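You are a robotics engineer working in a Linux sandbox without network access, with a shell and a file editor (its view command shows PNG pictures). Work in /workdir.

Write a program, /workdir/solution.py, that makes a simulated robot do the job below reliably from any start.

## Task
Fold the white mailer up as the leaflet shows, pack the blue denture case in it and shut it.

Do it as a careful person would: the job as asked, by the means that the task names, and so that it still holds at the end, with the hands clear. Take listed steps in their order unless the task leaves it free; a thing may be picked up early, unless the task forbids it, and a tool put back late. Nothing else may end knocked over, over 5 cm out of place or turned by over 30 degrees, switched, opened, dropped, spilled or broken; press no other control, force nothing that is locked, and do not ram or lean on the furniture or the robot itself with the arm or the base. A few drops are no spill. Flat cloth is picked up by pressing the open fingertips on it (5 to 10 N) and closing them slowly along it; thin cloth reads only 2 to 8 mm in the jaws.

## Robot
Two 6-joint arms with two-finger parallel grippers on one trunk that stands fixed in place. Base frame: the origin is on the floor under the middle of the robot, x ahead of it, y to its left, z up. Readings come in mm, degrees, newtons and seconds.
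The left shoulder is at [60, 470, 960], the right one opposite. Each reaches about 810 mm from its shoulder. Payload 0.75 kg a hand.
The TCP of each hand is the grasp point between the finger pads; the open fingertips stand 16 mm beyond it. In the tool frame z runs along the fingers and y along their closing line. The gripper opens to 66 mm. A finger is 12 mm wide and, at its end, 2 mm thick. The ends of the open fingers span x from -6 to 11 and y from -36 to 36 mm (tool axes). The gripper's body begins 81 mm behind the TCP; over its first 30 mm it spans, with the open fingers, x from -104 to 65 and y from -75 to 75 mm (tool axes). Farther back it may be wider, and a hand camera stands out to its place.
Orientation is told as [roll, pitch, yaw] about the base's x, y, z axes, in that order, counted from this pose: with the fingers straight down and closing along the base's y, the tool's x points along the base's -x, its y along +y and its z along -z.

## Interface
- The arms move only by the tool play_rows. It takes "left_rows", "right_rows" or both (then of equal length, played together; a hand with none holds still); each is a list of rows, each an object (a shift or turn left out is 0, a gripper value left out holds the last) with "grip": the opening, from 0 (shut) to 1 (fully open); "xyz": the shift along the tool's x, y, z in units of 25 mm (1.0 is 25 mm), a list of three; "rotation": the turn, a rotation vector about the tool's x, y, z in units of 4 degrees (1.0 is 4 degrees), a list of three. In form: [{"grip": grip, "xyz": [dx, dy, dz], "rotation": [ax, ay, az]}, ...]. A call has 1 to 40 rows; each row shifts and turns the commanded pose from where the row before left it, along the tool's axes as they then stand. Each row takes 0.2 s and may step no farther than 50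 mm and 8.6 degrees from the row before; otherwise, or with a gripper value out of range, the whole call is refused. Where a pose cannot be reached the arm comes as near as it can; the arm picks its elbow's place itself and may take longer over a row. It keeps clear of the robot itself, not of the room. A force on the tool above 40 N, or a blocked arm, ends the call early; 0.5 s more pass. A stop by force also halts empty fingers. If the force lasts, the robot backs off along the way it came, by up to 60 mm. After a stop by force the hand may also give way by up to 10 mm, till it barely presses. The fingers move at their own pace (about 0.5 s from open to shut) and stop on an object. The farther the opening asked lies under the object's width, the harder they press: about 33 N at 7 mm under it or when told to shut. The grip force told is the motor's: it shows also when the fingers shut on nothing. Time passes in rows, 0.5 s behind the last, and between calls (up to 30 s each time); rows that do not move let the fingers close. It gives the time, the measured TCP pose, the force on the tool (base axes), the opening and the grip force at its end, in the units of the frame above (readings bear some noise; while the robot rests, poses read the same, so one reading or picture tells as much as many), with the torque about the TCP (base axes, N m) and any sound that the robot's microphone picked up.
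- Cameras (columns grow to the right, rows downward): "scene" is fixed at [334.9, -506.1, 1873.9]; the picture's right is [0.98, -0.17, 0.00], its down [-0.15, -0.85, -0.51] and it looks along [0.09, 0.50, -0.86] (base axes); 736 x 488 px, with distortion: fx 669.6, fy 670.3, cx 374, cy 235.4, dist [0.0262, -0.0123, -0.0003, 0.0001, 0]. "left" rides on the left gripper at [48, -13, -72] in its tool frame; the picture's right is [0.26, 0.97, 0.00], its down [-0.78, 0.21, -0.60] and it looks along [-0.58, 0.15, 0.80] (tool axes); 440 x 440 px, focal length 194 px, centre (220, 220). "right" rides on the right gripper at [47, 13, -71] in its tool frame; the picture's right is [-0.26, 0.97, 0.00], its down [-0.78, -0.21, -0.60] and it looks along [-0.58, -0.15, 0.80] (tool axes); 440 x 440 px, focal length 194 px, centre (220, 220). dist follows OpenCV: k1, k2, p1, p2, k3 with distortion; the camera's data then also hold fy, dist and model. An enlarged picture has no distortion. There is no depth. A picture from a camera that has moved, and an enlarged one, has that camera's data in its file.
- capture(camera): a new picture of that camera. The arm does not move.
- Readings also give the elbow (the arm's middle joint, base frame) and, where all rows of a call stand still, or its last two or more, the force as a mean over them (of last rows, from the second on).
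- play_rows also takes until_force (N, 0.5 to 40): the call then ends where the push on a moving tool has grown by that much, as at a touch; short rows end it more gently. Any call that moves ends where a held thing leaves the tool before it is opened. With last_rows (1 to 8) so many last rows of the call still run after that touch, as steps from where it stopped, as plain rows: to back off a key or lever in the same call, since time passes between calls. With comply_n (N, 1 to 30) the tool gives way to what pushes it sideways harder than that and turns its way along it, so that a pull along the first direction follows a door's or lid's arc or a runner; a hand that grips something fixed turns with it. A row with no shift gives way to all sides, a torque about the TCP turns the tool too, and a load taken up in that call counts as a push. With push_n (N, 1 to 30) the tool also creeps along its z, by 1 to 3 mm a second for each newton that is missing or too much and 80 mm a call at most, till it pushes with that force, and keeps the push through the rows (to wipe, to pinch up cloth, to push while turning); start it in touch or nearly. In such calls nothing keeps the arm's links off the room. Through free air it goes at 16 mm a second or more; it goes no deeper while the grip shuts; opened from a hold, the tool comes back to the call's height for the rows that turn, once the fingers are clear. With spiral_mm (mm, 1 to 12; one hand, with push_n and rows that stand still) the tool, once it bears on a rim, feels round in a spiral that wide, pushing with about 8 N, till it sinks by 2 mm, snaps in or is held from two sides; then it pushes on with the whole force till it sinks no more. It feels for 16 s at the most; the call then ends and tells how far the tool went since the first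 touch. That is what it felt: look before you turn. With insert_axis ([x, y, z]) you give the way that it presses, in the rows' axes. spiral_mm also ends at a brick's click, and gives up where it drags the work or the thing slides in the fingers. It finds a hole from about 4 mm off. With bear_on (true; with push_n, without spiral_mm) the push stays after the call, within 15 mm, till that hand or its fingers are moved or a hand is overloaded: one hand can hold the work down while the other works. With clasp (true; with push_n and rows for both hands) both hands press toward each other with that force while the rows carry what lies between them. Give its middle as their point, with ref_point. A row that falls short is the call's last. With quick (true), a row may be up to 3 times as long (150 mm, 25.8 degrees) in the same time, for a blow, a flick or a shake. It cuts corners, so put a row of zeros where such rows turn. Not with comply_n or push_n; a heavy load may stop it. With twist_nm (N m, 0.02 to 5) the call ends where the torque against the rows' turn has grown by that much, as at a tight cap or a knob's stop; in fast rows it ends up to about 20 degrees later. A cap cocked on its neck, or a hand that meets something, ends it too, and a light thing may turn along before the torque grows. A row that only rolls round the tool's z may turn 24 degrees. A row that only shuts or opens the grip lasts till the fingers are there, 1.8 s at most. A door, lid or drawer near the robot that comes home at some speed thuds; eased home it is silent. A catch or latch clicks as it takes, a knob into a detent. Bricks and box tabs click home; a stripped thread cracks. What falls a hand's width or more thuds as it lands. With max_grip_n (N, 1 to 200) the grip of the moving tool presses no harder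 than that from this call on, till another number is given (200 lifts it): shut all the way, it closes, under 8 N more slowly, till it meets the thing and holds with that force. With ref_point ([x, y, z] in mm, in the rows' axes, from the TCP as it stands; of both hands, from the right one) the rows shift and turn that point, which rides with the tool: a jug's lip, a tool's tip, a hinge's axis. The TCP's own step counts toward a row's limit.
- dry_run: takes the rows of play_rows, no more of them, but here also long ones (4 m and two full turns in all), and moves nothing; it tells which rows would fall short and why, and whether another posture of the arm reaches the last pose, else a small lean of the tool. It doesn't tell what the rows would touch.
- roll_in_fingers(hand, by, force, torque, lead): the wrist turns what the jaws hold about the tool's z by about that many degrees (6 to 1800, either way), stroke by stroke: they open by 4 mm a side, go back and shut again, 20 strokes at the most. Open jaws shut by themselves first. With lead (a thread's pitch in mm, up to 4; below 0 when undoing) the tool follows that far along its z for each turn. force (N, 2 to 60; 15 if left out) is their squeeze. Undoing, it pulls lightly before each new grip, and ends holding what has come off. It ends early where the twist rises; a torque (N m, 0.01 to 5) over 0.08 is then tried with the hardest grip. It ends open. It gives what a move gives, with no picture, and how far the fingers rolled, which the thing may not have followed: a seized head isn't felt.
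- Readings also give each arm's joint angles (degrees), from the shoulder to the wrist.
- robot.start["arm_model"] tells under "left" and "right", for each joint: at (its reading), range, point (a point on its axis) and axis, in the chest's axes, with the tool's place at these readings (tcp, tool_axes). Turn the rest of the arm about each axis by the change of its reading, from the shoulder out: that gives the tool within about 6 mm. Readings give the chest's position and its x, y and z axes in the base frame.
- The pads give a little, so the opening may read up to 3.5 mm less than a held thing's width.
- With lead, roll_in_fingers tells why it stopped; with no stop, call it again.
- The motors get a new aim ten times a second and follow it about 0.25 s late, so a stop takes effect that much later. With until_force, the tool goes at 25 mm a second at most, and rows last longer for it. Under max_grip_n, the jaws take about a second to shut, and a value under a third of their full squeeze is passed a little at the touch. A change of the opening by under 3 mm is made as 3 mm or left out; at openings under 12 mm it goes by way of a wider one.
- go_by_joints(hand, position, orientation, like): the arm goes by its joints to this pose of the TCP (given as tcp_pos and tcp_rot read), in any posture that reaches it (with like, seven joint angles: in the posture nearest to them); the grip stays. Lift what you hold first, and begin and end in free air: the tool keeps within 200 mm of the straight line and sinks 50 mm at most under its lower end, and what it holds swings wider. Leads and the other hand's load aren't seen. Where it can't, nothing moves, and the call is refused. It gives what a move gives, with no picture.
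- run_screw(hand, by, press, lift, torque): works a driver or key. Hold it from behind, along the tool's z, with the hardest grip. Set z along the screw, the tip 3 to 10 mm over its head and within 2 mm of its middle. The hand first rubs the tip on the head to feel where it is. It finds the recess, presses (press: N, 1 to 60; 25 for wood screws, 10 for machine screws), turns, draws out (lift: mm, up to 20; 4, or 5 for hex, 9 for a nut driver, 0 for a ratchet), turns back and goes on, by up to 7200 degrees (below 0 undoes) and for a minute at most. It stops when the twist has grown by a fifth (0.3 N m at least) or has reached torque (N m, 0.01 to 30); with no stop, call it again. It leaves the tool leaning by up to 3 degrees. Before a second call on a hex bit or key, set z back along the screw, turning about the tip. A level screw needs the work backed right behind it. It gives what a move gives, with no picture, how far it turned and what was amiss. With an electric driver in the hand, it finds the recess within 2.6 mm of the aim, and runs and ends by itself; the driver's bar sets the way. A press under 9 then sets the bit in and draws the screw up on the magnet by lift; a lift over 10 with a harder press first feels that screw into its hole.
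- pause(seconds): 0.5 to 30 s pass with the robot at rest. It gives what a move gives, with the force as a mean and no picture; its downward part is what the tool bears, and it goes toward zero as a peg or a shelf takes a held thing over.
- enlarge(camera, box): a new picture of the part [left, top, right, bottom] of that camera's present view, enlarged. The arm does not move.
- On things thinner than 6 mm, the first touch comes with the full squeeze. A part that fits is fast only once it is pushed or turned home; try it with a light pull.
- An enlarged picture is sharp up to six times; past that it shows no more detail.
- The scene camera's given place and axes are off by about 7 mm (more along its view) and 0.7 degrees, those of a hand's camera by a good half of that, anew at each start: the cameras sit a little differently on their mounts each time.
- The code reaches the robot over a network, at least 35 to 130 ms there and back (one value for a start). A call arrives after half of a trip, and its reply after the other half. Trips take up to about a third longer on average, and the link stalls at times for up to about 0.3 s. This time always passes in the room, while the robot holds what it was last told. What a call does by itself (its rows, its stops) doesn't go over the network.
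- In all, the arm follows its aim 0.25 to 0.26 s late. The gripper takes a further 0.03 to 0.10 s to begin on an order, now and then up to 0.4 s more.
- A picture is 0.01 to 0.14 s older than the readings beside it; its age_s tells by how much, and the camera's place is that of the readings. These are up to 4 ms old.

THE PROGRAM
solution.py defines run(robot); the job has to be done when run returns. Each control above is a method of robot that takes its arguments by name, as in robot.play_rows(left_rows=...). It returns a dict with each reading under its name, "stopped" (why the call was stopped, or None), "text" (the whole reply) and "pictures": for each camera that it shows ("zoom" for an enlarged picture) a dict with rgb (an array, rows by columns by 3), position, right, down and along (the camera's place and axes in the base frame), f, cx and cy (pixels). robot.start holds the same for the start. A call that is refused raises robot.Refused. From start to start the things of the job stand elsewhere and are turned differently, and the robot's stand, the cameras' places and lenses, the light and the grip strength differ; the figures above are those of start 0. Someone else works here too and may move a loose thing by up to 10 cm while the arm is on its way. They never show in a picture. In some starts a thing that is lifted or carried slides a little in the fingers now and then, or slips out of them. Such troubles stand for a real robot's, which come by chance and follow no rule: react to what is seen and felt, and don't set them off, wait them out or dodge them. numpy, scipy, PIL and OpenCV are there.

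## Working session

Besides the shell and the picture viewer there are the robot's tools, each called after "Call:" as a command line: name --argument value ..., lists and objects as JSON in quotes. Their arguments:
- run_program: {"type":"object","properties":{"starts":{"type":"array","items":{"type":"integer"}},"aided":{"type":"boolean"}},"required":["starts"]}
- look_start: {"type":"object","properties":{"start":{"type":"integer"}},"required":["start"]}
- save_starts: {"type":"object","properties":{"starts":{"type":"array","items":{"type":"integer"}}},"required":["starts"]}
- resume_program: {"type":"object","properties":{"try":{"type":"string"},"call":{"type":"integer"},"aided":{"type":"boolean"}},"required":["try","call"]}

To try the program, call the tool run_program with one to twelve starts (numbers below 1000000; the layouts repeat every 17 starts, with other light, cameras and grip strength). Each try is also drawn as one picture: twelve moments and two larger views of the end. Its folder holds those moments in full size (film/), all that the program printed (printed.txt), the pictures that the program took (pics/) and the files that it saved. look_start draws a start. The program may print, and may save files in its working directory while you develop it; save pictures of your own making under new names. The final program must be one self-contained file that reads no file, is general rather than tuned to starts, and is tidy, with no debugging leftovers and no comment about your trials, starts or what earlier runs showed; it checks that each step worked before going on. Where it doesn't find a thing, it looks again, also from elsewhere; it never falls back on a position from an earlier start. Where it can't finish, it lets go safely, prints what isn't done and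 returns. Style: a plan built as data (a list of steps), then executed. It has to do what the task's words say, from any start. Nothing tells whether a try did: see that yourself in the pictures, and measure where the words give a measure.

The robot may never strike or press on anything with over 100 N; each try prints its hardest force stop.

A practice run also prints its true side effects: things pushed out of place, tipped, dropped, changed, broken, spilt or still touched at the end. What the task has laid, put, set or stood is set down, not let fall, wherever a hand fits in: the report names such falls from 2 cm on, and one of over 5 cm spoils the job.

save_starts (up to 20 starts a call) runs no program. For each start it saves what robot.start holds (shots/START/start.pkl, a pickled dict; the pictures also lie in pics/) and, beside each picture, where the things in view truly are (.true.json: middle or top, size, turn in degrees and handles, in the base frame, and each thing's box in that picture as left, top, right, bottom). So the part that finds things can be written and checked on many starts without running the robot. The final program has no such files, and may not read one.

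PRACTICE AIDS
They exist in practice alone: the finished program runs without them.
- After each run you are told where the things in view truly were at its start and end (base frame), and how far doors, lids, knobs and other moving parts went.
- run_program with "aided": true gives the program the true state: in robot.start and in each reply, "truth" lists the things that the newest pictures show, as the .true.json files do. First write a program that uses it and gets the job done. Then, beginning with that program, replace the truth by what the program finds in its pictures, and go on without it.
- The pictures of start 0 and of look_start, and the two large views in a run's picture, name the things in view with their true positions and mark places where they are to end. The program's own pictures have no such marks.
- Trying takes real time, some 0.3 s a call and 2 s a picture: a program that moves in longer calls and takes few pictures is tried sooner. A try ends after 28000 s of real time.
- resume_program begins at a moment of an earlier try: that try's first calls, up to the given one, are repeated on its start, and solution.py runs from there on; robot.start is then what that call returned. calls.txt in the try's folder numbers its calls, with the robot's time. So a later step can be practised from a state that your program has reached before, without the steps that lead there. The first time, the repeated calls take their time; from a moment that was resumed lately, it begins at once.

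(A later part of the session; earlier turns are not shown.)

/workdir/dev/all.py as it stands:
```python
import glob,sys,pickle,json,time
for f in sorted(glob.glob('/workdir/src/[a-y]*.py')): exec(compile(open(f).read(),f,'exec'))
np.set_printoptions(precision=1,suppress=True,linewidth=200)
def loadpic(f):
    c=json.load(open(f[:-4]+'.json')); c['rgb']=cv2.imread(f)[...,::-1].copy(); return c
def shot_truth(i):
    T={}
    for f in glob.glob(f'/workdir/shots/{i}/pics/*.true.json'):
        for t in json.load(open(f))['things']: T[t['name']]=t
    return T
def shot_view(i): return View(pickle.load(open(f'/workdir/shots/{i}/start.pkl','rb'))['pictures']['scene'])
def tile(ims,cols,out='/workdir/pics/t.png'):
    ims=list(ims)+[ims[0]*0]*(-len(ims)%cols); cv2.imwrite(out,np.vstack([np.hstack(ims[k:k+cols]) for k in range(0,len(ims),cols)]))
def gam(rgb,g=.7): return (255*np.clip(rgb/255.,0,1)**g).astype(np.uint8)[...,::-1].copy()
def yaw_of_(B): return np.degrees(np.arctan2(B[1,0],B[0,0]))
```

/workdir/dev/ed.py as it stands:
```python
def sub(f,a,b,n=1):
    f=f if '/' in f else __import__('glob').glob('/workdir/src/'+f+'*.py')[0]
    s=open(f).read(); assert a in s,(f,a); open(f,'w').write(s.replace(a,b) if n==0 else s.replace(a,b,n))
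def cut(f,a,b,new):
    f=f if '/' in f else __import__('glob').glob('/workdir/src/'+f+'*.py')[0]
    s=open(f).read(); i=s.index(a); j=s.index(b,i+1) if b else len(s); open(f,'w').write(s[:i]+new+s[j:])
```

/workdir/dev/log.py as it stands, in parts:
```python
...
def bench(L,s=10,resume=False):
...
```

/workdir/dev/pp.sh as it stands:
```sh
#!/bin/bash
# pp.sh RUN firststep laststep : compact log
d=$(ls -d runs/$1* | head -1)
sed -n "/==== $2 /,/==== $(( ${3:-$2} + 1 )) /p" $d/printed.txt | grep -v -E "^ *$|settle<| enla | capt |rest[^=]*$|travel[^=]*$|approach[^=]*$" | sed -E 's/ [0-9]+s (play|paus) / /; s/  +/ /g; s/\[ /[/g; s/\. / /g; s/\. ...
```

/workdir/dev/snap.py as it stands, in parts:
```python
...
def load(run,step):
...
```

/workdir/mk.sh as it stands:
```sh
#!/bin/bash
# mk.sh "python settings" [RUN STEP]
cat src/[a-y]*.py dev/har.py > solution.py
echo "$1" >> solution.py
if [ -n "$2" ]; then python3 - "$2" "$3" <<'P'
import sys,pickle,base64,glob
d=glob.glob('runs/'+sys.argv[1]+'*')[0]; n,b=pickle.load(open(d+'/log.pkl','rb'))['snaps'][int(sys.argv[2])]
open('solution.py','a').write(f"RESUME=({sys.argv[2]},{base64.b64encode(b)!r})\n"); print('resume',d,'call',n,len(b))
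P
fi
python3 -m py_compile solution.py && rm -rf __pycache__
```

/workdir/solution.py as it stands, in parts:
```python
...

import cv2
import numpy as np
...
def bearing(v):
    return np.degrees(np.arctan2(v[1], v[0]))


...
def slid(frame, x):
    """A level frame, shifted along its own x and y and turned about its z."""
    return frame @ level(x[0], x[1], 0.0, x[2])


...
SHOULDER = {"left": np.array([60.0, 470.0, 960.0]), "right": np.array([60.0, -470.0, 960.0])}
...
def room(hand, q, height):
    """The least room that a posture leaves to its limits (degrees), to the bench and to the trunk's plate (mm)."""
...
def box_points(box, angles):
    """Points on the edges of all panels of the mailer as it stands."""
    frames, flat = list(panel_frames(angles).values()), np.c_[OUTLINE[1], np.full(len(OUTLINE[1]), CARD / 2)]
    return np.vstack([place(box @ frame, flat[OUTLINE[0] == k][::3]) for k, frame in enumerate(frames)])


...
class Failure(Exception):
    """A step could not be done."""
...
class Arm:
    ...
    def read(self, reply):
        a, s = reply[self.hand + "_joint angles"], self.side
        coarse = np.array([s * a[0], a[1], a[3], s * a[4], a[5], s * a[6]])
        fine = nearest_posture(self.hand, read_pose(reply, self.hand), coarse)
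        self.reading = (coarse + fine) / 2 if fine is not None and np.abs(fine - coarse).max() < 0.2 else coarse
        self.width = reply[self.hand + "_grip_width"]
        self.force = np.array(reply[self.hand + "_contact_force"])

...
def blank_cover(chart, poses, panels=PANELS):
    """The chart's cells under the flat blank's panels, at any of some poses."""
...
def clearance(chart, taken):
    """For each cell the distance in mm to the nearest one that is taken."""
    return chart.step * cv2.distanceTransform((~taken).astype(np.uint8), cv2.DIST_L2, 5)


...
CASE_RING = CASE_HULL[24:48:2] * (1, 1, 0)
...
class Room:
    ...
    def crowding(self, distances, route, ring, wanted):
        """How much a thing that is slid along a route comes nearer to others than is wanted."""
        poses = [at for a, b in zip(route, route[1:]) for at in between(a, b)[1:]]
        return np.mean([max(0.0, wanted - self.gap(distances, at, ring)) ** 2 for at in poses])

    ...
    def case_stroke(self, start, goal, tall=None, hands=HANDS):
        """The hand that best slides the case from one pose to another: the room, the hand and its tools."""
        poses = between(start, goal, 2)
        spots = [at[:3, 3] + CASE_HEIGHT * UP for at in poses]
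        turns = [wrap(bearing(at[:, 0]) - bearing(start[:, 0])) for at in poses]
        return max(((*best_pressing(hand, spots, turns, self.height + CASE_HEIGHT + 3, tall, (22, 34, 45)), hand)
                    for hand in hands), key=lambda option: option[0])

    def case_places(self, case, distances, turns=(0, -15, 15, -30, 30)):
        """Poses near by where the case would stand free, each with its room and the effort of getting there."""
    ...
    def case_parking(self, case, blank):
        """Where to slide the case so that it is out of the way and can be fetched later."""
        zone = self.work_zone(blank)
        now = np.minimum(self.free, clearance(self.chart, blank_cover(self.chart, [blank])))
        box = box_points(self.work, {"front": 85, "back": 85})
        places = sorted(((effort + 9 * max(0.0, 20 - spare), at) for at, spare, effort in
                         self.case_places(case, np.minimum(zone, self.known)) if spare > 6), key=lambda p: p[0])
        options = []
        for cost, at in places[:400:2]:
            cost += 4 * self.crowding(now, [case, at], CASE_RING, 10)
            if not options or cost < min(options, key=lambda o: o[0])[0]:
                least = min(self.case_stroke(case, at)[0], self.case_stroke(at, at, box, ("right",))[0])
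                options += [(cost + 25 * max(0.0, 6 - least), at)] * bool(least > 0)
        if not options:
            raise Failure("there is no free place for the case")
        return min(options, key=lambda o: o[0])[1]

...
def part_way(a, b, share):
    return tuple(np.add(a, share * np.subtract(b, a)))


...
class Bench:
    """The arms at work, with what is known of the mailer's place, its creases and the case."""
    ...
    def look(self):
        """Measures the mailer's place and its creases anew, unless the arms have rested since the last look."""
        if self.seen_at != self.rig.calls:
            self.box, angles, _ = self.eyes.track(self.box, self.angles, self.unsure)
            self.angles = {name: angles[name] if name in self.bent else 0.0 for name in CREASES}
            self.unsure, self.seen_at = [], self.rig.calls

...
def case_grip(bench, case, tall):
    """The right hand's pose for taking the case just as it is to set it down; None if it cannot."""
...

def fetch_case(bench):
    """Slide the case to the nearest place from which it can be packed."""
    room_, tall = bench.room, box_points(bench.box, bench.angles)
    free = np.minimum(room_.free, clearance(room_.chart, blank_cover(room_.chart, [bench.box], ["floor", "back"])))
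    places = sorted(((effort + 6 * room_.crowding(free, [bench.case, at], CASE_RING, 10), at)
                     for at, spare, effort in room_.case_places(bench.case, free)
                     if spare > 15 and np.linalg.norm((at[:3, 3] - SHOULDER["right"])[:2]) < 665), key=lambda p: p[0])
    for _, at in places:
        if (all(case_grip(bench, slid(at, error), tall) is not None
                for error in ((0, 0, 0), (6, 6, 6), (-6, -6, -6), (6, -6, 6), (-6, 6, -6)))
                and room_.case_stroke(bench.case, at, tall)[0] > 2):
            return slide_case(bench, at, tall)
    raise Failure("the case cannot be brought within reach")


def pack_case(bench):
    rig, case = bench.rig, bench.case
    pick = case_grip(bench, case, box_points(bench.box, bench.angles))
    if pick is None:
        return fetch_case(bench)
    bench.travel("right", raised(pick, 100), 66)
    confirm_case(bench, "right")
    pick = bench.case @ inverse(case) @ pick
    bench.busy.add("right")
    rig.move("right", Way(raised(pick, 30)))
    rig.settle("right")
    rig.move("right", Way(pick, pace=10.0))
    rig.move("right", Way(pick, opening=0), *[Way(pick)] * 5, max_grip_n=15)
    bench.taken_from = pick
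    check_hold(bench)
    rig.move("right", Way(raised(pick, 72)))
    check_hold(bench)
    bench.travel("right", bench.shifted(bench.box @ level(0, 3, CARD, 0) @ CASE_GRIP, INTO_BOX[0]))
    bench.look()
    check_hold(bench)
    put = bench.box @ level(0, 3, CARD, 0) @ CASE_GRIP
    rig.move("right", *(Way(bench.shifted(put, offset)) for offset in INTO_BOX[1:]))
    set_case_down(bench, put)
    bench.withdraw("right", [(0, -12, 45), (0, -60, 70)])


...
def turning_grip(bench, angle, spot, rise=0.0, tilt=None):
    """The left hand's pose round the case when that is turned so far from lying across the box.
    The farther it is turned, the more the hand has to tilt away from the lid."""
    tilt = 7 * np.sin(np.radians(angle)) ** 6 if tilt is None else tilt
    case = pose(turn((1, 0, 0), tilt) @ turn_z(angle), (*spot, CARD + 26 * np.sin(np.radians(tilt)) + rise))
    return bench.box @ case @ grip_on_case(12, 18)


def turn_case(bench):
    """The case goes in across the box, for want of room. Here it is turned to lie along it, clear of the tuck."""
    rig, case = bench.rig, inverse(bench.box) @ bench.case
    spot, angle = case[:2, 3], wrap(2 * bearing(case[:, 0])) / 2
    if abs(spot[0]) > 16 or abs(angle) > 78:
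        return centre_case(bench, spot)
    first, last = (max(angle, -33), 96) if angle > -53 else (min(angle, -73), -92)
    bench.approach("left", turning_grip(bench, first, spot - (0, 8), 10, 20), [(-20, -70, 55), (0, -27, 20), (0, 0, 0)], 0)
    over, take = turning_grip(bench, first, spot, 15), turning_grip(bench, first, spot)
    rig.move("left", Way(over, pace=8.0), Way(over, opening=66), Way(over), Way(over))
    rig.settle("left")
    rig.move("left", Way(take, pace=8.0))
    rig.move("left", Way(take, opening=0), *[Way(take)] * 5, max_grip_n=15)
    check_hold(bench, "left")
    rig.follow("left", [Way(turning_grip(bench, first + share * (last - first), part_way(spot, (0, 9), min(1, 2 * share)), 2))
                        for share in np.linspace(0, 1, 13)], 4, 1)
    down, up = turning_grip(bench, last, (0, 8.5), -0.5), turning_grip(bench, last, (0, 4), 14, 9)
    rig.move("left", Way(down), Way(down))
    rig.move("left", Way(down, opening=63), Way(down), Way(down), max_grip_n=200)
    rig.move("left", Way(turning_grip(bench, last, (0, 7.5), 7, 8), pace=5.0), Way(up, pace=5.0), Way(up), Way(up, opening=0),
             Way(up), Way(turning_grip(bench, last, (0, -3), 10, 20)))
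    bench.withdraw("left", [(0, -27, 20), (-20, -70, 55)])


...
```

View /workdir/pics/t.png

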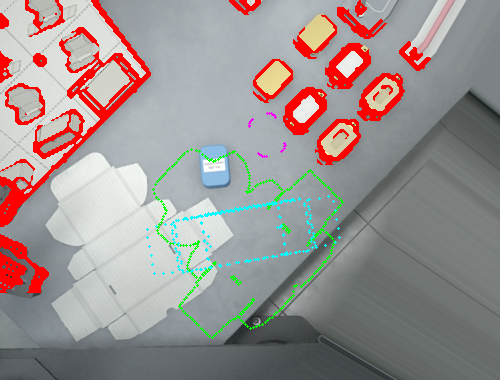

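```bash
cd /workdir; dev/pp.sh 060_start3 16 18 | grep -v -E "follow<fold_wing|lean<" | cut -c1-190; dev/pp.sh 060_start8 16 17 | grep -v -E "follow<fold_wing|lean<" | cut -c1-190 | head -32
```

```text
==== 16 turn the case along the box at call 491
 -- act 16 turn the case along the box
 track err [-0.1 0.1] -0.4 {} q0.45 0.5
[496] turn_case l:e[0.2 0.2 0.3] F[-4 -1 1] w66 
[497] turn_case l:e[0.6 1.5 0.7] F[1 0 2] w66 
[498] turn_case l:e[-0.8 1.6 -1.1] F[-1 0 3] w55 M=(397,69,741,-77,0) C=(401,69,757,-77,0)
[499] follow<turn_case l:e[-0 -0.5 -1.1] F[-5 -2 -0] w55 M=(397,69,742,-77,0) C=(403,69,759,-54,0)
[500] follow<turn_case l:e[0.3 0.2 -0.6] F[-5 -2 1] w55 M=(399,69,742,-76,0) C=(406,69,761,-22,2)
[501] follow<turn_case l:e[0.5 -1.1 -0.5] F[-5 -3 -1] w55 M=(406,61,742,-70,0) C=(404,69,763,10,7)
[502] follow<turn_case l:e[-0.3 -0.5 -1.1] F[-4 -2 0] w55 M=(410,59,742,-67,0) C=(404,69,762,18,7)
[503] follow<turn_case l:e[-0 -0.4 -0.9] F[-3 -3 0] w55 C=(404,69,762,19,7)
[504] turn_case l:e[-0.1 -0.7 -0.6] F[-5 -2 3] w55 M=(411,58,741,-66,0) C=(404,69,760,19,7)
[505] turn_case l:e[-0.3 -0.4 -0.7] F[0 -0 -0] w63 front=89 lid=-12 M=(407,56,742,-66,0) C=(403,69,757,19,0)
[506] turn_case l:e[2 -2 -0.6] F[7 2 -2] lid=-9 M=(407,57,741,-66,0) C=(404,69,757,19,0)
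[507] withdraw<turn_case l:e[0.4 -1.8 -1.3] F[3 1 -1] 
 track err [-0.1 -1.2] -0.2 {} q0.42 0.5
==== 17 fold the left wing at call 511
 -- act 9 set the mailer between the hands
 track err [-0.1 -0.3] 0.3 {} q0.37 1.6
[518] grip<carry_to r:e[-0.2 1.8 4 ] F[3 -3 1] w26 
[519] grip<carry_to r:e[-0.3 1.7 3.8] F[1 -2 2] w2 M=(409,57,742,-67,0) C=(405,69,757,18,0)
 track err [-0.1 -1.2] 0.3 {} q0.39 1.7
[521] carry<carry_to r:e[0.1 3.4 3.7] F[1 1 7] w2 M=(396,67,742,-79,0) C=(394,80,757,6,0)
[522] ungrip<carry_to r:e[-0.8 2.2 1.8] F[-2 1 1] w24 M=(396,67,741,-79,0)
[523] withdraw<ungrip r:e[-2.8 1.4 3 ] F[-4 4 -2] w24 
 track err [-0.6 -1 ] 0.0 {} q0.45 0.5
 -- act 17 fold the left wing
 track err [-0.6 -1.1] 0.1 {} q0.45 0.5
 track err [-1.6 -1.6] -0.0 {} q0.43 0.6
[557] wait<fold_wing lw=152
[558] fold_wing l:e[0.7 -0.1 -0.5] F[3 3 -2] r:e[1.6 -3.2 -0.9] F[5 -3 27] w31 lw=90 lid=-8
[559] withdraw<fold_wing l:e[1.4 1.5 -0.7] F[1 3 -2] r:e[1.6 -3.2 -0.9] F[5 -2 26] w31 
[561] withdraw<leave_case r:e[-1 0.6 0.6] F[-5 3 -2] w30 M=(395,67,741,-79,0) C=(393,80,757,7,0)
 track err [-0.3 0.7] 0.2 {'lid': 0, 'lw': -2} q0.44 1.3
==== 18 fold the right wing at call 563
 -- act 16 turn the case along the box
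 track err [-0.4 0.4] -0.2 {} q0.45 0.5
[573] follow<centre_case l:e[-2.3 -1.2 0.3] F[-8 -2 15] w31 li=86 M=(396,66,741,-79,0) C=(393,79,757,7,0)
[574] follow<centre_case l:e[1.9 -1.7 0.5] F[-8 -3 14] w31 C=(396,71,757,6,0)
[575] follow<centre_case l:e[1.6 -1.5 0.4] F[-8 -3 15] w31 C=(398,67,757,6,0)
[576] follow<centre_case l:e[1.9 -1.8 0.4] F[-6 -3 14] w31 
[577] withdraw<leave_case l:e[1.2 0.4 0.1] F[4 1 -0] w30 lt=93 M=(396,67,741,-79,0)
 track err [0.1 -0.6] 0.1 {} q0.45 0.5
 -- act 18 fold the right wing
 track err [0.2 -0.7] -0.0 {} q0.45 0.5
 track err [-0.3 -1.5] 0.2 {} q0.40 0.6
[592] travel<approach l:e[-0.7 2.5 1.3] F[-1 6 23] w29 front=90
[609] wait<fold_wing rw=156
[610] fold_wing r:e[1 0.5 0.2] F[-2 4 -2] l:e[-0.7 2.2 1.2] F[-0 5 25] w29 lid=-7 rw=92
[611] withdraw<fold_wing r:e[2.1 0.8 -0.1] F[-2 5 -1] l:e[-0.7 2.2 1.2] F[2 5 24] w29 
[613] withdraw<leave_case l:e[2.8 1.4 0.6] F[5 1 -1] w30 
 track err [0 -0.7] 0.1 {'lid': 0, 'rw': 1} q0.45 1.5
==== 19 shut the lid at call 615
==== 16 turn the case along the box at call 567
 -- act 16 turn the case along the box
 track err [0.4 -0.5] 0.6 {} q0.46 0.5
[573] turn_case l:e[-0.2 2 1.1] F[-4 -2 0] w66 
[576] turn_case l:e[-0.5 0.4 0.9] F[0 -0 2] w66 
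[577] turn_case l:e[-1.9 0.2 -1.5] F[0 -0 3] w55 C=(407,66,757,-78,0)
[578] follow<turn_case l:e[-2.3 -0.6 -0.6] F[-6 -2 1] w55 C=(409,66,757,-54,0)
[579] follow<turn_case l:e[-1.6 -0.1 0.2] F[-7 -3 2] w55 C=(413,66,758,-23,2)
[580] follow<turn_case l:e[-0 -0.7 0 ] F[-5 -2 0] w55 M=(413,55,741,-73,0) C=(412,64,760,9,7)
[581] follow<turn_case l:e[-0.7 -0.2 0.4] F[-4 -1 3] w55 M=(415,54,741,-69,0) C=(412,65,760,17,7)
[582] follow<turn_case l:e[-1.3 0.1 0 ] F[-6 -3 1] w55 C=(412,65,760,18,7)
[583] turn_case l:e[-0.9 1.2 2 ] F[5 4 7] w55 C=(412,65,760,18,6)
[584] turn_case l:e[-1.4 1 1.6] F[-2 -0 4] w63 front=89 lid=-13 M=(412,53,741,-69,0) C=(411,64,757,17,0)
[585] turn_case l:e[0.8 -1.8 -0 ] F[7 2 -2] lid=-10 C=(411,65,757,18,0)
[586] withdraw<turn_case l:e[0.5 -0.4 0.7] F[6 2 -1] tuck=64
 track err [-0.5 0.1] 0.6 {} q0.46 0.6
==== 17 fold the left wing at call 590
 -- act 9 set the mailer between the hands
 track err [-0.5 0.1] 0.5 {} q0.46 0.6
[597] grip<carry_to r:e[2.3 2 2.3] F[2 -3 2] w26 
[598] grip<carry_to r:e[1.7 1.3 0.9] F[2 -3 2] w2 M=(413,54,742,-69,0) C=(412,66,757,17,0)
 track err [-0.4 -0.2] 0.2 {} q0.45 0.6
[600] carry<carry_to r:e[2.5 2.4 0.8] F[2 -1 5] w2 M=(400,64,742,-80,0) C=(401,75,757,7,0)
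[601] ungrip<carry_to r:e[0.8 2.5 1 ] F[-0 1 1] w24 M=(400,64,741,-80,0)
[602] withdraw<ungrip r:e[-0.8 3.3 1.6] F[-3 3 -2] w24 
 track err [0.4 -0.6] 0.5 {} q0.47 0.6
 -- act 17 fold the left wing
 track err [0.5 -0.6] 0.6 {} q0.46 0.6
 track err [0.5 -0.9] 0.5 {} q0.43 0.6
[634] wait<fold_wing lw=154
[635] fold_wing l:e[1.3 0.8 1 ] F[3 2 -2] r:e[-1 -1.1 -1 ] F[5 -3 26] w30 lid=-7 lw=91
[636] withdraw<fold_wing l:e[0.6 2.3 1.3] F[3 3 -2] r:e[-1 -1.1 -1 ] F[4 -1 26] w30 
```

```bash
cd /workdir; python3 - <<'P'
exec(open('dev/ed.py').read())
cut('h_','def fetch_case(bench):','def pack_case(bench):','''def fetch_case(bench):
    """Slides the case to the nearest place from which it can be packed; if need be, the mailer makes way for the hand."""
    room_, tall = bench.room, box_points(bench.box, bench.angles)
    free = np.minimum(room_.free, clearance(room_.chart, blank_cover(room_.chart, [bench.box], ["floor", "back"])))
    places = sorted(((effort + 6 * room_.crowding(free, [bench.case, at], CASE_RING, 10), at)
                     for at, spare, effort in room_.case_places(bench.case, free)
                     if spare > 15 and np.linalg.norm((at[:3, 3] - SHOULDER["right"])[:2]) < 665), key=lambda p: p[0])
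    errors = ((0, 0, 0), (6, 6, 6), (-6, -6, -6), (6, -6, 6), (-6, 6, -6))
    goals = list(islice((at for _, at in places if all(case_grip(bench, slid(at, error), tall) is not None for error in errors)), 12))
    for shift in (0, 50, 100):
        aside = slid(bench.box, (-shift, 0, 0))
        for at in goals:
            if room_.case_stroke(bench.case, at, box_points(aside, bench.angles))[0] > (8 if shift == 50 else 2):
                if shift:
                    carry_to(bench, aside)
                    bench.look()
                return slide_case(bench, at, box_points(bench.box, bench.angles))
    raise Failure("the case cannot be brought within reach")


''')
sub('a_','import cv2','from itertools import islice\n\nimport cv2')
sub('a_','replace\n\nfrom itertools','replace\nfrom itertools')
sub('f_','''        box = box_points(self.work, {"front": 85, "back": 85})
''','')
sub('f_','self.case_stroke(at, at, box, ("right",))[0])','self.case_stroke(at, at, None, ("right",))[0])')
sub('h_','part_way(spot, (0, 9), min(1, 2 * share)), 2))','part_way(spot, (7, 9), min(1, 2 * share)), 2))')
sub('h_','turning_grip(bench, last, (0, 8.5), -0.5), turning_grip(bench, last, (0, 4), 14, 9)','turning_grip(bench, last, (7, 8.5), -0.5), turning_grip(bench, last, (7, 4), 14, 9)')
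sub('h_','turning_grip(bench, last, (0, 7.5), 7, 8)','turning_grip(bench, last, (7, 7.5), 7, 8)')
sub('h_','turning_grip(bench, last, (0, -3), 10, 20)','turning_grip(bench, last, (7, -3), 10, 20)')
P
cat > dev/t40.py <<'P'
exec(open('/workdir/dev/snap.py').read())
def carry_to(b,g): print('aside',g[:2,3]); b.box=g
def slide_case(b,at,tall): print('slide',at[:2,3],round(bearing(at[:,0])),b.room.case_stroke(b.case,at,tall)[::2])
Bench.look=lambda b:None
b=load('060_start12',15); t=time.time(); fetch_case(b); print(time.time()-t)
b=load('060_start12',3); t=time.time(); P=b.room.case_parking(b.case,b.box); print(P[:2,3],bearing(P[:,0]),time.time()-t)
P
OMP_NUM_THREADS=1 python3 dev/t40.py; ./mk.sh "USE_TRUTH=False"; head -8 solution.py
```

```text
aside [369.6 151.2]
slide [452. -88.] -70 (np.float64(3.8369059948371866), 'right')
1.1905291080474854
[564.   8.] -69.75958254460663 0.6349918842315674
from dataclasses import dataclass, field, replace
from itertools import islice

import cv2
import numpy as np
from scipy.optimize import least_squares
from scipy.spatial.transform import Rotation
```

Call:
run_program --starts '[0,1,2,4,5,6,7,9]' --aided true

```text
start 0: the program ran to its end; ended at 1276 s after 730 calls; force stops 0; side effects: none; picture: runs/061_start0/film.png
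truly, at the start (base frame, mm): white mailer middle [382.0, 44.0, 741.0], turned -44.0 degrees; blue denture case middle [635.0, -128.0, 754.0], turned -31.0 degrees; white mailer inside top [384.0, 47.0, 743.0], turned -44.0 degrees; white mailer left outer wall middle [306.0, 117.0, 741.0], turned to -0.0 degrees (shut 90.0, open 0.0); white mailer left front ear middle [259.0, 57.0, 741.0], turned to -0.0 degrees (shut 90.0, open 0.0); white mailer left wall top middle [285.0, 138.0, 741.0], turned to -0.0 degrees (shut 90.0, open 0.0); white mailer left inner wall middle [264.0, 158.0, 741.0], turned to -0.0 degrees (shut 90.0, open 0.0); white mailer left back ear middle [365.0, 166.0, 741.0], turned to 0.0 degrees (shut 90.0, open 0.0); white mailer front wall middle [327.0, -12.0, 741.0], turned to 0.0 degrees (shut 90.0, open 0.0); white mailer back wall middle [436.0, 100.0, 741.0], turned to -0.0 degrees (shut 90.0, open 0.0); white mailer left lid wing middle [428.0, 215.0, 741.0], turned to 0.0 degrees (shut 90.0, open 0.0); white mailer right front ear middle [398.0, -79.0, 741.0], turned to -0.0 degrees (shut 90.0, open 0.0); white mailer right outer wall middle [457.0, -30.0, 741.0], turned to -0.0 degrees (shut 90.0, open 0.0); white mailer lid middle [489.0, 154.0, 741.0], turned to -0.0 degrees (shut 90.0, open 0.0); white mailer right back ear middle [505.0, 31.0, 741.0], turned to 0.0 degrees (shut 90.0, open 0.0); white mailer right wall top middle [478.0, -50.0, 741.0], turned to -0.0 degrees (shut 90.0, open 0.0)
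truly, at the end (base frame, mm): white mailer middle [392.0, 54.0, 741.0], turned -81.0 degrees; blue denture case middle [396.0, 46.0, 757.0], turned 4.0 degrees; white mailer left wall top middle [380.0, 129.0, 794.0], turned to 94.2 degrees (shut 90.0, open 0.0); white mailer left outer wall middle [380.0, 132.0, 768.0], turned to 89.5 degrees (shut 90.0, open 0.0); white mailer left front ear middle [351.0, 124.0, 767.0], turned to 89.4 degrees (shut 90.0, open 0.0); white mailer left lid wing middle [382.0, 120.0, 773.0], turned to 91.0 degrees (shut 90.0, open 0.0); white mailer left inner wall middle [381.0, 125.0, 768.0], turned to 85.0 degrees (shut 90.0, open 0.0); white mailer lid middle [393.0, 54.0, 792.0], turned to 91.4 degrees (shut 90.0, open 0.0); leaflet middle [673.0, 336.0, 873.0], turned -55.0 degrees; white mailer front wall middle [341.0, 46.0, 768.0], turned to 89.2 degrees (shut 90.0, open 0.0); white mailer tuck flap middle [344.0, 47.0, 767.0], turned to 88.1 degrees (shut 90.0, open 0.0); white mailer back wall middle [443.0, 62.0, 768.0], turned to 91.1 degrees (shut 90.0, open 0.0)
truly, parts that move: white mailer left outer wall turns from 90 (shut) to 0 (open) degrees: -0 at the start, -0 to 90.7 on the way, 89.5 at the end; white mailer left front ear turns from 90 (shut) to 0 (open) degrees: -0 at the start, -4.3 to 157.2 on the way, 89.4 at the end; white mailer left wall top turns from 90 (shut) to 0 (open) degrees: -0 at the start, -0 to 95.2 on the way, 94.2 at the end; white mailer left inner wall turns from 90 (shut) to 0 (open) degrees: -0 at the start, -0 to 111.5 on the way, 85 at the end; white mailer left back ear turns from 90 (shut) to 0 (open) degrees: 0 at the start, -6.7 to 149.9 on the way, 89.4 at the end; white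 mailer front wall turns from 90 (shut) to 0 (open) degrees: 0 at the start, 0 to 136.7 on the way, 89.2 at the end; white mailer back wall turns from 90 (shut) to 0 (open) degrees: -0 at the start, -0 to 139.4 on the way, 91.1 at the end; white mailer left lid wing turns from 90 (shut) to 0 (open) degrees: 0 at the start, 0 to 153.3 on the way, 91 at the end
                                                                                                                                                                                                                                                                                                                                                                                                                                                                                                                                                                                                                                                                                                                                                                                                                                                                                                                                                                                                                                                                                                                                                                                                                                                                                                                                                                                                                                                                                                                                                                                                                                                                                                                                                                                                                                                                                                                                                                                                                                                                                                                      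                                                                                                                                                                                                                                  
0@0 1@2 2@55 3@58() 4@59(4,4) 5@99 6@133 7@158 8@190 9@213 10@224 11@273(11,11) 12@356 13@415 14@467 15@505(15,15,15) 16@569 17@605(9,17) 18@658 19@693 | calls 730 t 1276 cpu 76 | 528:stopped in row 3 (right hand): the held thing left

start 1: the program ran to its end; ended at 411 s after 227 calls; force stops 0; side effects: none; picture: runs/061_start1/film.png
truly, at the start (base frame, mm): white mailer middle [362.0, 41.0, 741.0], turned -64.0 degrees; blue denture case middle [624.0, -137.0, 754.0], turned 70.0 degrees; white mailer inside top [365.0, 43.0, 743.0], turned -64.0 degrees; white mailer left outer wall middle [315.0, 135.0, 741.0], turned to -0.0 degrees (shut 90.0, open 0.0); white mailer right inner wall middle [434.0, -106.0, 741.0], turned to -0.0 degrees (shut 90.0, open 0.0); white mailer left wall top middle [302.0, 162.0, 741.0], turned to -0.0 degrees (shut 90.0, open 0.0); white mailer left back ear middle [387.0, 162.0, 741.0], turned to 0.0 degrees (shut 90.0, open 0.0); white mailer left front ear middle [250.0, 94.0, 741.0], turned to -0.0 degrees (shut 90.0, open 0.0); white mailer right wall top middle [421.0, -80.0, 741.0], turned to -0.0 degrees (shut 90.0, open 0.0); white mailer left inner wall middle [289.0, 188.0, 741.0], turned to -0.0 degrees (shut 90.0, open 0.0); white mailer back wall middle [432.0, 75.0, 741.0], turned to -0.0 degrees (shut 90.0, open 0.0); white mailer right front ear middle [336.0, -80.0, 741.0], turned to -0.0 degrees (shut 90.0, open 0.0); white mailer front wall middle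 [292.0, 7.0, 741.0], turned to 0.0 degrees (shut 90.0, open 0.0); white mailer right outer wall middle [408.0, -53.0, 741.0], turned to -0.0 degrees (shut 90.0, open 0.0); white mailer left lid wing middle [463.0, 186.0, 741.0], turned to 0.0 degrees (shut 90.0, open 0.0); white mailer lid middle [500.0, 109.0, 741.0], turned to -0.0 degrees (shut 90.0, open 0.0)
truly, at the end (base frame, mm): white mailer middle [328.0, 298.0, 741.0], turned -136.0 degrees; blue denture case middle [624.0, -137.0, 754.0], turned 70.0 degrees; white mailer inside top [331.0, 296.0, 743.0], turned -136.0 degrees; white mailer front wall middle [275.0, 354.0, 742.0], turned to 0.0 degrees (shut 90.0, open 0.0); white mailer left front ear middle [345.0, 421.0, 742.0], turned to 0.0 degrees (shut 90.0, open 0.0); white mailer left outer wall middle [404.0, 371.0, 742.0], turned to 0.0 degrees (shut 90.0, open 0.0); white mailer left wall top middle [426.0, 392.0, 742.0], turned to -0.0 degrees (shut 90.0, open 0.0); white mailer back wall middle [383.0, 242.0, 742.0], turned to 0.0 degrees (shut 90.0, open 0.0); white mailer left back ear middle [452.0, 311.0, 742.0], turned to 0.1 degrees (shut 90.0, open 0.0); white mailer right front ear middle [205.0, 286.0, 742.0], turned to 0.0 degrees (shut 90.0, open 0.0); white mailer left inner wall middle [446.0, 412.0, 742.0], turned to 0.0 degrees (shut 90.0, open 0.0); white mailer right outer wall middle [253.0, 226.0, 742.0], turned to 0.0 degrees (shut 90.0, open 0.0); white mailer right wall top middle [231.0, 205.0, 742.0], turned to 0.0 degrees (shut 90.0, open 0.0); white mailer right back ear middle [312.0, 176.0, 742.0], turned to 0.1 degrees (shut 90.0, open 0.0); white mailer lid middle [436.0, 187.0, 742.0], turned to -0.0 degrees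 (shut 90.0, open 0.0); white mailer right inner wall middle [210.0, 185.0, 742.0], turned to 0.1 degrees (shut 90.0, open 0.0)
truly, parts that move: white mailer left outer wall turns from 90 (shut) to 0 (open) degrees: -0 at the start, -0 to 0.1 on the way, 0 at the end; white mailer right inner wall turns from 90 (shut) to 0 (open) degrees: -0 at the start, -0 to 0.1 on the way, 0.1 at the end; white mailer left wall top turns from 90 (shut) to 0 (open) degrees: -0 at the start, -0 to 0.1 on the way, -0 at the end; white mailer left back ear turns from 90 (shut) to 0 (open) degrees: 0 at the start, 0 to 0.1 on the way, 0.1 at the end; white mailer left front ear turns from 90 (shut) to 0 (open) degrees: -0 at the start, -0 to -0 on the way, 0 at the end; white mailer right wall top turns from 90 (shut) to 0 (open) degrees: -0 at the start, -0.1 to -0 on the way, 0 at the end; white mailer left inner wall turns from 90 (shut) to 0 (open) degrees: -0 at the start, -0 to -0 on the way, 0 at the end; white mailer back wall turns from 90 (shut) to 0 (open) degrees: -0 at the start, -0 to -0 on the way, 0 at the end
                                                                                                                                                                                                                                                                                                                                                                                                                                                                                                                                                                                                                                                                                                                                                                                                                                                                                                                                                                                                                                                                                                                                                                                                                                                                                                                   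                                                                                                                                                                                                                                                                                                                                                                                                                                                                                                                                                                                                                                                                                                                                                                                                                                                                                                                                                                                                                                                                                                                           
0@0 1@2 2@56 3@59() 4@60(4,4,4) 5@128 6@160(6,6,6,4,6) FAILED fold the front wall up: the right arm cannot reach its work | calls 227 t 411 cpu 30 |

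start 2: the program ran to its end; ended at 1428 s after 822 calls; force stops 0; side effects: none; picture: runs/061_start2/film.png
truly, at the start (base frame, mm): white mailer middle [401.0, 190.0, 741.0], turned -73.0 degrees; blue denture case middle [567.0, 7.0, 754.0], turned 118.0 degrees; white mailer inside top [405.0, 191.0, 743.0], turned -73.0 degrees; white mailer left inner wall middle [352.0, 346.0, 741.0], turned to -0.0 degrees (shut 90.0, open 0.0); white mailer left wall top middle [361.0, 318.0, 741.0], turned to -0.0 degrees (shut 90.0, open 0.0); white mailer left back ear middle [445.0, 305.0, 741.0], turned to 0.0 degrees (shut 90.0, open 0.0); white mailer left outer wall middle [370.0, 290.0, 741.0], turned to -0.0 degrees (shut 90.0, open 0.0); white mailer left lid wing middle [523.0, 318.0, 741.0], turned to 0.0 degrees (shut 90.0, open 0.0); leaflet middle [677.0, 402.0, 873.0], turned -44.0 degrees; white mailer left front ear middle [299.0, 259.0, 741.0], turned to -0.0 degrees (shut 90.0, open 0.0); white mailer back wall middle [476.0, 213.0, 741.0], turned to -0.0 degrees (shut 90.0, open 0.0); white mailer lid middle [548.0, 236.0, 741.0], turned to -0.0 degrees (shut 90.0, open 0.0); white mailer front wall middle [327.0, 166.0, 741.0], turned to 0.0 degrees (shut 90.0, open 0.0); white mailer tuck flap middle [618.0, 258.0, 741.0], turned to -0.0 degrees (shut 90.0, open 0.0); white mailer right back ear middle [503.0, 120.0, 741.0], turned to 0.0 degrees (shut 90.0, open 0.0); white mailer right lid wing middle [575.0, 154.0, 741.0], turned to 0.0 degrees (shut 90.0, open 0.0)
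truly, at the end (base frame, mm): white mailer middle [398.0, 50.0, 741.0], turned -80.0 degrees; blue denture case middle [399.0, 49.0, 757.0], turned -175.0 degrees; white mailer left wall top middle [385.0, 124.0, 794.0], turned to 92.7 degrees (shut 90.0, open 0.0); white mailer left lid wing middle [383.0, 114.0, 790.0], turned to 91.5 degrees (shut 90.0, open 0.0); white mailer left outer wall middle [384.0, 127.0, 768.0], turned to 89.5 degrees (shut 90.0, open 0.0); white mailer left front ear middle [356.0, 118.0, 767.0], turned to 89.4 degrees (shut 90.0, open 0.0); white mailer left inner wall middle [386.0, 120.0, 768.0], turned to 86.5 degrees (shut 90.0, open 0.0); white mailer lid middle [401.0, 50.0, 808.0], turned to 73.6 degrees (shut 90.0, open 0.0); white mailer tuck flap middle [352.0, 41.0, 798.0], turned to 101.3 degrees (shut 90.0, open 0.0); leaflet middle [677.0, 402.0, 873.0], turned -44.0 degrees; white mailer front wall middle [348.0, 40.0, 768.0], turned to 89.6 degrees (shut 90.0, open 0.0); white mailer back wall middle [449.0, 59.0, 768.0], turned to 90.9 degrees (shut 90.0, open 0.0)
truly, parts that move: white mailer left inner wall turns from 90 (shut) to 0 (open) degrees: -0 at the start, -0 to 109.3 on the way, 86.5 at the end; white mailer left wall top turns from 90 (shut) to 0 (open) degrees: -0 at the start, -0 to 95.2 on the way, 92.7 at the end; white mailer left back ear turns from 90 (shut) to 0 (open) degrees: 0 at the start, -6.9 to 148.2 on the way, 89.4 at the end; white mailer left outer wall turns from 90 (shut) to 0 (open) degrees: -0 at the start, -0 to 90.6 on the way, 89.5 at the end; white mailer left lid wing turns from 90 (shut) to 0 (open) degrees: 0 at the start, 0 to 154.2 on the way, 91.5 at the end; white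 mailer left front ear turns from 90 (shut) to 0 (open) degrees: -0 at the start, -0.2 to 154.9 on the way, 89.4 at the end; white mailer back wall turns from 90 (shut) to 0 (open) degrees: -0 at the start, -0 to 139.5 on the way, 90.9 at the end; white mailer lid turns from 90 (shut) to 0 (open) degrees: -0 at the start, -23.5 to 75.3 on the way, 73.6 at the end
                                                                                                                                                                                                                                                                                                                                                                                                                                                                                                                                                                                                                                                                                                                                                                                                                                                                                                                                                                                                                                                                                                                                                                                                                                                                                                                                                                                                                                                                                                                                                                                                                                                                                                                                                                                                                                                                                                                                                                                                                                                                                                                  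  
0@0 1@2 2@56 3@59() 4@60(4,4) 5@100 6@135 7@161 8@194 9@216 10@228 11@277 12@329 13@384 14@433 15@472(15,9,15) 16@545(16,9,16,16) 17@658 18@699 19@743(19,19,19,19) FAILED shut the lid: an arm was stopped on its way | calls 822 t 1428 cpu 91 | 768:stopped in row 1 (left hand): the held thing left  785:left hand out of reach, approached as far as the a 801:left hand out of reach, approached as far as the a 817:left hand out of reach, approached as far as the a

start 4: the program ran to its end; ended at 1179 s after 651 calls; force stops 0; side effects: none; picture: runs/061_start4/film.png
truly, at the start (base frame, mm): white mailer middle [307.0, 163.0, 741.0], turned -41.0 degrees; blue denture case middle [530.0, -22.0, 754.0], turned -93.0 degrees; white mailer inside top [310.0, 166.0, 743.0], turned -41.0 degrees; white mailer lid middle [408.0, 280.0, 741.0], turned to -0.0 degrees (shut 90.0, open 0.0); white mailer left lid wing middle [344.0, 337.0, 741.0], turned to 0.0 degrees (shut 90.0, open 0.0); white mailer tuck flap middle [456.0, 334.0, 741.0], turned to -0.0 degrees (shut 90.0, open 0.0); white mailer back wall middle [358.0, 222.0, 741.0], turned to -0.0 degrees (shut 90.0, open 0.0); white mailer left back ear middle [284.0, 285.0, 741.0], turned to 0.0 degrees (shut 90.0, open 0.0); white mailer right lid wing middle [474.0, 224.0, 741.0], turned to 0.0 degrees (shut 90.0, open 0.0); white mailer right back ear middle [431.0, 157.0, 741.0], turned to 0.0 degrees (shut 90.0, open 0.0); white mailer left outer wall middle [228.0, 232.0, 741.0], turned to -0.0 degrees (shut 90.0, open 0.0); white mailer left wall top middle [205.0, 252.0, 741.0], turned to -0.0 degrees (shut 90.0, open 0.0); leaflet middle [629.0, 437.0, 873.0], turned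 -55.0 degrees; white mailer left inner wall middle [183.0, 271.0, 741.0], turned to -0.0 degrees (shut 90.0, open 0.0); white mailer right outer wall middle [386.0, 94.0, 741.0], turned to -0.0 degrees (shut 90.0, open 0.0); white mailer right wall top middle [409.0, 75.0, 741.0], turned to -0.0 degrees (shut 90.0, open 0.0)
truly, at the end (base frame, mm): white mailer middle [399.0, 63.0, 741.0], turned -81.0 degrees; blue denture case middle [396.0, 73.0, 757.0], turned 2.0 degrees; white mailer left wall top middle [387.0, 137.0, 794.0], turned to 94.2 degrees (shut 90.0, open 0.0); white mailer left outer wall middle [386.0, 140.0, 768.0], turned to 89.5 degrees (shut 90.0, open 0.0); white mailer left front ear middle [358.0, 132.0, 767.0], turned to 89.4 degrees (shut 90.0, open 0.0); white mailer left lid wing middle [389.0, 129.0, 773.0], turned to 90.2 degrees (shut 90.0, open 0.0); white mailer left inner wall middle [388.0, 133.0, 768.0], turned to 85.1 degrees (shut 90.0, open 0.0); leaflet middle [629.0, 437.0, 873.0], turned -55.0 degrees; white mailer lid middle [400.0, 63.0, 792.0], turned to 91.3 degrees (shut 90.0, open 0.0); white mailer front wall middle [348.0, 54.0, 768.0], turned to 89.3 degrees (shut 90.0, open 0.0); white mailer tuck flap middle [351.0, 55.0, 767.0], turned to 88.2 degrees (shut 90.0, open 0.0); white mailer back wall middle [449.0, 71.0, 768.0], turned to 91.2 degrees (shut 90.0, open 0.0)
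truly, parts that move: white mailer lid turns from 90 (shut) to 0 (open) degrees: -0 at the start, -21.8 to 91.4 on the way, 91.3 at the end; white mailer left lid wing turns from 90 (shut) to 0 (open) degrees: 0 at the start, 0 to 152 on the way, 90.2 at the end; white mailer tuck flap turns from 90 (shut) to 0 (open) degrees: -0 at the start, -0 to 120.9 on the way, 88.2 at the end; white mailer back wall turns from 90 (shut) to 0 (open) degrees: -0 at the start, -0 to 139.5 on the way, 91.2 at the end; white mailer left back ear turns from 90 (shut) to 0 (open) degrees: 0 at the start, -6.7 to 148.4 on the way, 89.4 at the end; white mailer right lid wing turns from 90 (shut) to 0 (open) degrees: 0 at the start, 0 to 155.8 on the way, 92.6 at the end; white mailer right back ear turns from 90 (shut) to 0 (open) degrees: 0 at the start, -6.7 to 150.6 on the way, 89.4 at the end; white mailer left outer wall turns from 90 (shut) to 0 (open) degrees: -0 at the start, -0 to 90.8 on the way, 89.5 at the end
                                                                                                                                                                                                                                                                                                                                                                                                                                                                                                                                                                                                                                                                                                                                                                                                                                                                                                                                                                                                                                                                                                                                                                                                                                                                                                                                                                                                                                  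                                                                                                                                                                                                                                                                                                                                                                                                                                                                                                                                                                                                                                                                                                                                                                                                                                                                                                                                                                                              
0@0 1@2 2@55 3@58 4@74 5@95 6@129 7@156 8@188 9@212 10@225 11@273 12@323 13@383 14@430 15@468(15,15) 16@507 17@530(9,17) 18@580 19@616 | calls 651 t 1179 cpu 69 |

start 5: the program ran to its end; ended at 927 s after 511 calls; force stops 0; side effects: none; picture: runs/061_start5/film.png
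truly, at the start (base frame, mm): white mailer middle [339.0, 190.0, 741.0], turned -62.0 degrees; blue denture case middle [586.0, 35.0, 754.0], turned 112.0 degrees; white mailer inside top [342.0, 192.0, 743.0], turned -62.0 degrees; white mailer right front ear middle [317.0, 68.0, 741.0], turned to -0.0 degrees (shut 90.0, open 0.0); white mailer right inner wall middle [416.0, 46.0, 741.0], turned to -0.0 degrees (shut 90.0, open 0.0); white mailer right wall top middle [402.0, 71.0, 741.0], turned to -0.0 degrees (shut 90.0, open 0.0); leaflet middle [603.0, 489.0, 873.0], turned -44.0 degrees; white mailer right outer wall middle [388.0, 97.0, 741.0], turned to -0.0 degrees (shut 90.0, open 0.0); white mailer left lid wing middle [434.0, 339.0, 741.0], turned to 0.0 degrees (shut 90.0, open 0.0); white mailer left back ear middle [360.0, 312.0, 741.0], turned to 0.0 degrees (shut 90.0, open 0.0); white mailer front wall middle [270.0, 153.0, 741.0], turned to 0.0 degrees (shut 90.0, open 0.0); white mailer right back ear middle [452.0, 141.0, 741.0], turned to 0.0 degrees (shut 90.0, open 0.0); white mailer lid middle [475.0, 263.0, 741.0], turned to -0.0 degrees (shut 90.0, open 0.0); white mailer left inner wall middle [261.0, 334.0, 741.0], turned to -0.0 degrees (shut 90.0, open 0.0); white mailer left wall top middle [275.0, 309.0, 741.0], turned to -0.0 degrees (shut 90.0, open 0.0); white mailer tuck flap middle [539.0, 297.0, 741.0], turned to -0.0 degrees (shut 90.0, open 0.0)
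truly, at the end (base frame, mm): white mailer middle [405.0, 64.0, 742.0], turned -76.0 degrees; blue denture case middle [586.0, 35.0, 754.0], turned 112.0 degrees; white mailer inside top [409.0, 65.0, 743.0], turned -76.0 degrees; white mailer left lid wing middle [442.0, 162.0, 845.0], turned to 3.3 degrees (shut 90.0, open 0.0); leaflet middle [603.0, 489.0, 873.0], turned -44.0 degrees; white mailer tuck flap middle [453.0, 76.0, 906.0], turned to 65.5 degrees (shut 90.0, open 0.0); white mailer left wall top middle [387.0, 137.0, 794.0], turned to 94.9 degrees (shut 90.0, open 0.0); white mailer left outer wall middle [386.0, 140.0, 768.0], turned to 89.5 degrees (shut 90.0, open 0.0); white mailer left inner wall middle [388.0, 133.0, 768.0], turned to 84.3 degrees (shut 90.0, open 0.0); white mailer left front ear middle [358.0, 130.0, 767.0], turned to 89.4 degrees (shut 90.0, open 0.0); white mailer lid middle [464.0, 79.0, 844.0], turned to -8.8 degrees (shut 90.0, open 0.0); white mailer right lid wing middle [484.0, -5.0, 844.0], turned to 0.0 degrees (shut 90.0, open 0.0)
truly, parts that move: white mailer right front ear turns from 90 (shut) to 0 (open) degrees: -0 at the start, -0 to 155 on the way, 89.4 at the end; white mailer right inner wall turns from 90 (shut) to 0 (open) degrees: -0 at the start, -0.1 to 110.6 on the way, 84.7 at the end; white mailer right wall top turns from 90 (shut) to 0 (open) degrees: -0 at the start, -0.2 to 98.3 on the way, 94.5 at the end; white mailer right outer wall turns from 90 (shut) to 0 (open) degrees: -0 at the start, -0.1 to 90.5 on the way, 89.5 at the end; white mailer left lid wing turns from 90 (shut) to 0 (open) degrees: 0 at the start, 0 to 13.9 on the way, 3.3 at the end; white mailer left back ear turns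 from 90 (shut) to 0 (open) degrees: 0 at the start, -6.7 to 144.8 on the way, 89.4 at the end; white mailer front wall turns from 90 (shut) to 0 (open) degrees: 0 at the start, 0 to 132 on the way, 89.5 at the end; white mailer right back ear turns from 90 (shut) to 0 (open) degrees: 0 at the start, -6.7 to 149.2 on the way, 89.4 at the end
                                                                                                                                                                                                                                                                                                                                                                                                                                                                                                                                                                                                                                                                                                                                                                                                                                                                                                                                                                                                                                                                                                                                                                                                                                                                                                                                                                                                                                                                                                                                                                                                                                                                                                                                                                                                                                                                                                                                                                                                                                                                                                                                        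                                                                                                                                                                                                                                   
0@0 1@2 2@56 3@59() 4@60(4,4) 5@100 6@133 7@160 8@191 9@211 10@223 11@273 12@325 13@382 14@431 15@469(15,15,15,15,15,15,15,15) FAILED pack the case: the case cannot be brought within reach | calls 511 t 926 cpu 72 |

start 6: the program ran to its end; ended at 1130 s after 620 calls; force stops 0; side effects: lab box front is still touched; picture: runs/061_start6/film.png
truly, at the start (base frame, mm): white mailer middle [379.0, 151.0, 741.0], turned -38.0 degrees; blue denture case middle [551.0, 9.0, 754.0], turned 140.0 degrees; white mailer inside top [381.0, 154.0, 743.0], turned -38.0 degrees; white mailer right front ear middle [409.0, 31.0, 741.0], turned to -0.0 degrees (shut 90.0, open 0.0); white mailer front wall middle [331.0, 89.0, 741.0], turned to 0.0 degrees (shut 90.0, open 0.0); white mailer left lid wing middle [406.0, 326.0, 741.0], turned to 0.0 degrees (shut 90.0, open 0.0); white mailer tuck flap middle [518.0, 330.0, 741.0], turned to -0.0 degrees (shut 90.0, open 0.0); white mailer right outer wall middle [462.0, 86.0, 741.0], turned to -0.0 degrees (shut 90.0, open 0.0); white mailer right wall top middle [485.0, 68.0, 741.0], turned to -0.0 degrees (shut 90.0, open 0.0); white mailer lid middle [473.0, 273.0, 741.0], turned to -0.0 degrees (shut 90.0, open 0.0); white mailer right inner wall middle [508.0, 50.0, 741.0], turned to -0.0 degrees (shut 90.0, open 0.0); white mailer left back ear middle [349.0, 271.0, 741.0], turned to 0.0 degrees (shut 90.0, open 0.0); white mailer back wall middle [427.0, 213.0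, 741.0], turned to -0.0 degrees (shut 90.0, open 0.0); white mailer left front ear middle [255.0, 150.0, 741.0], turned to -0.0 degrees (shut 90.0, open 0.0); white mailer right lid wing middle [542.0, 221.0, 741.0], turned to 0.0 degrees (shut 90.0, open 0.0); leaflet middle [707.0, 339.0, 873.0], turned -60.0 degrees
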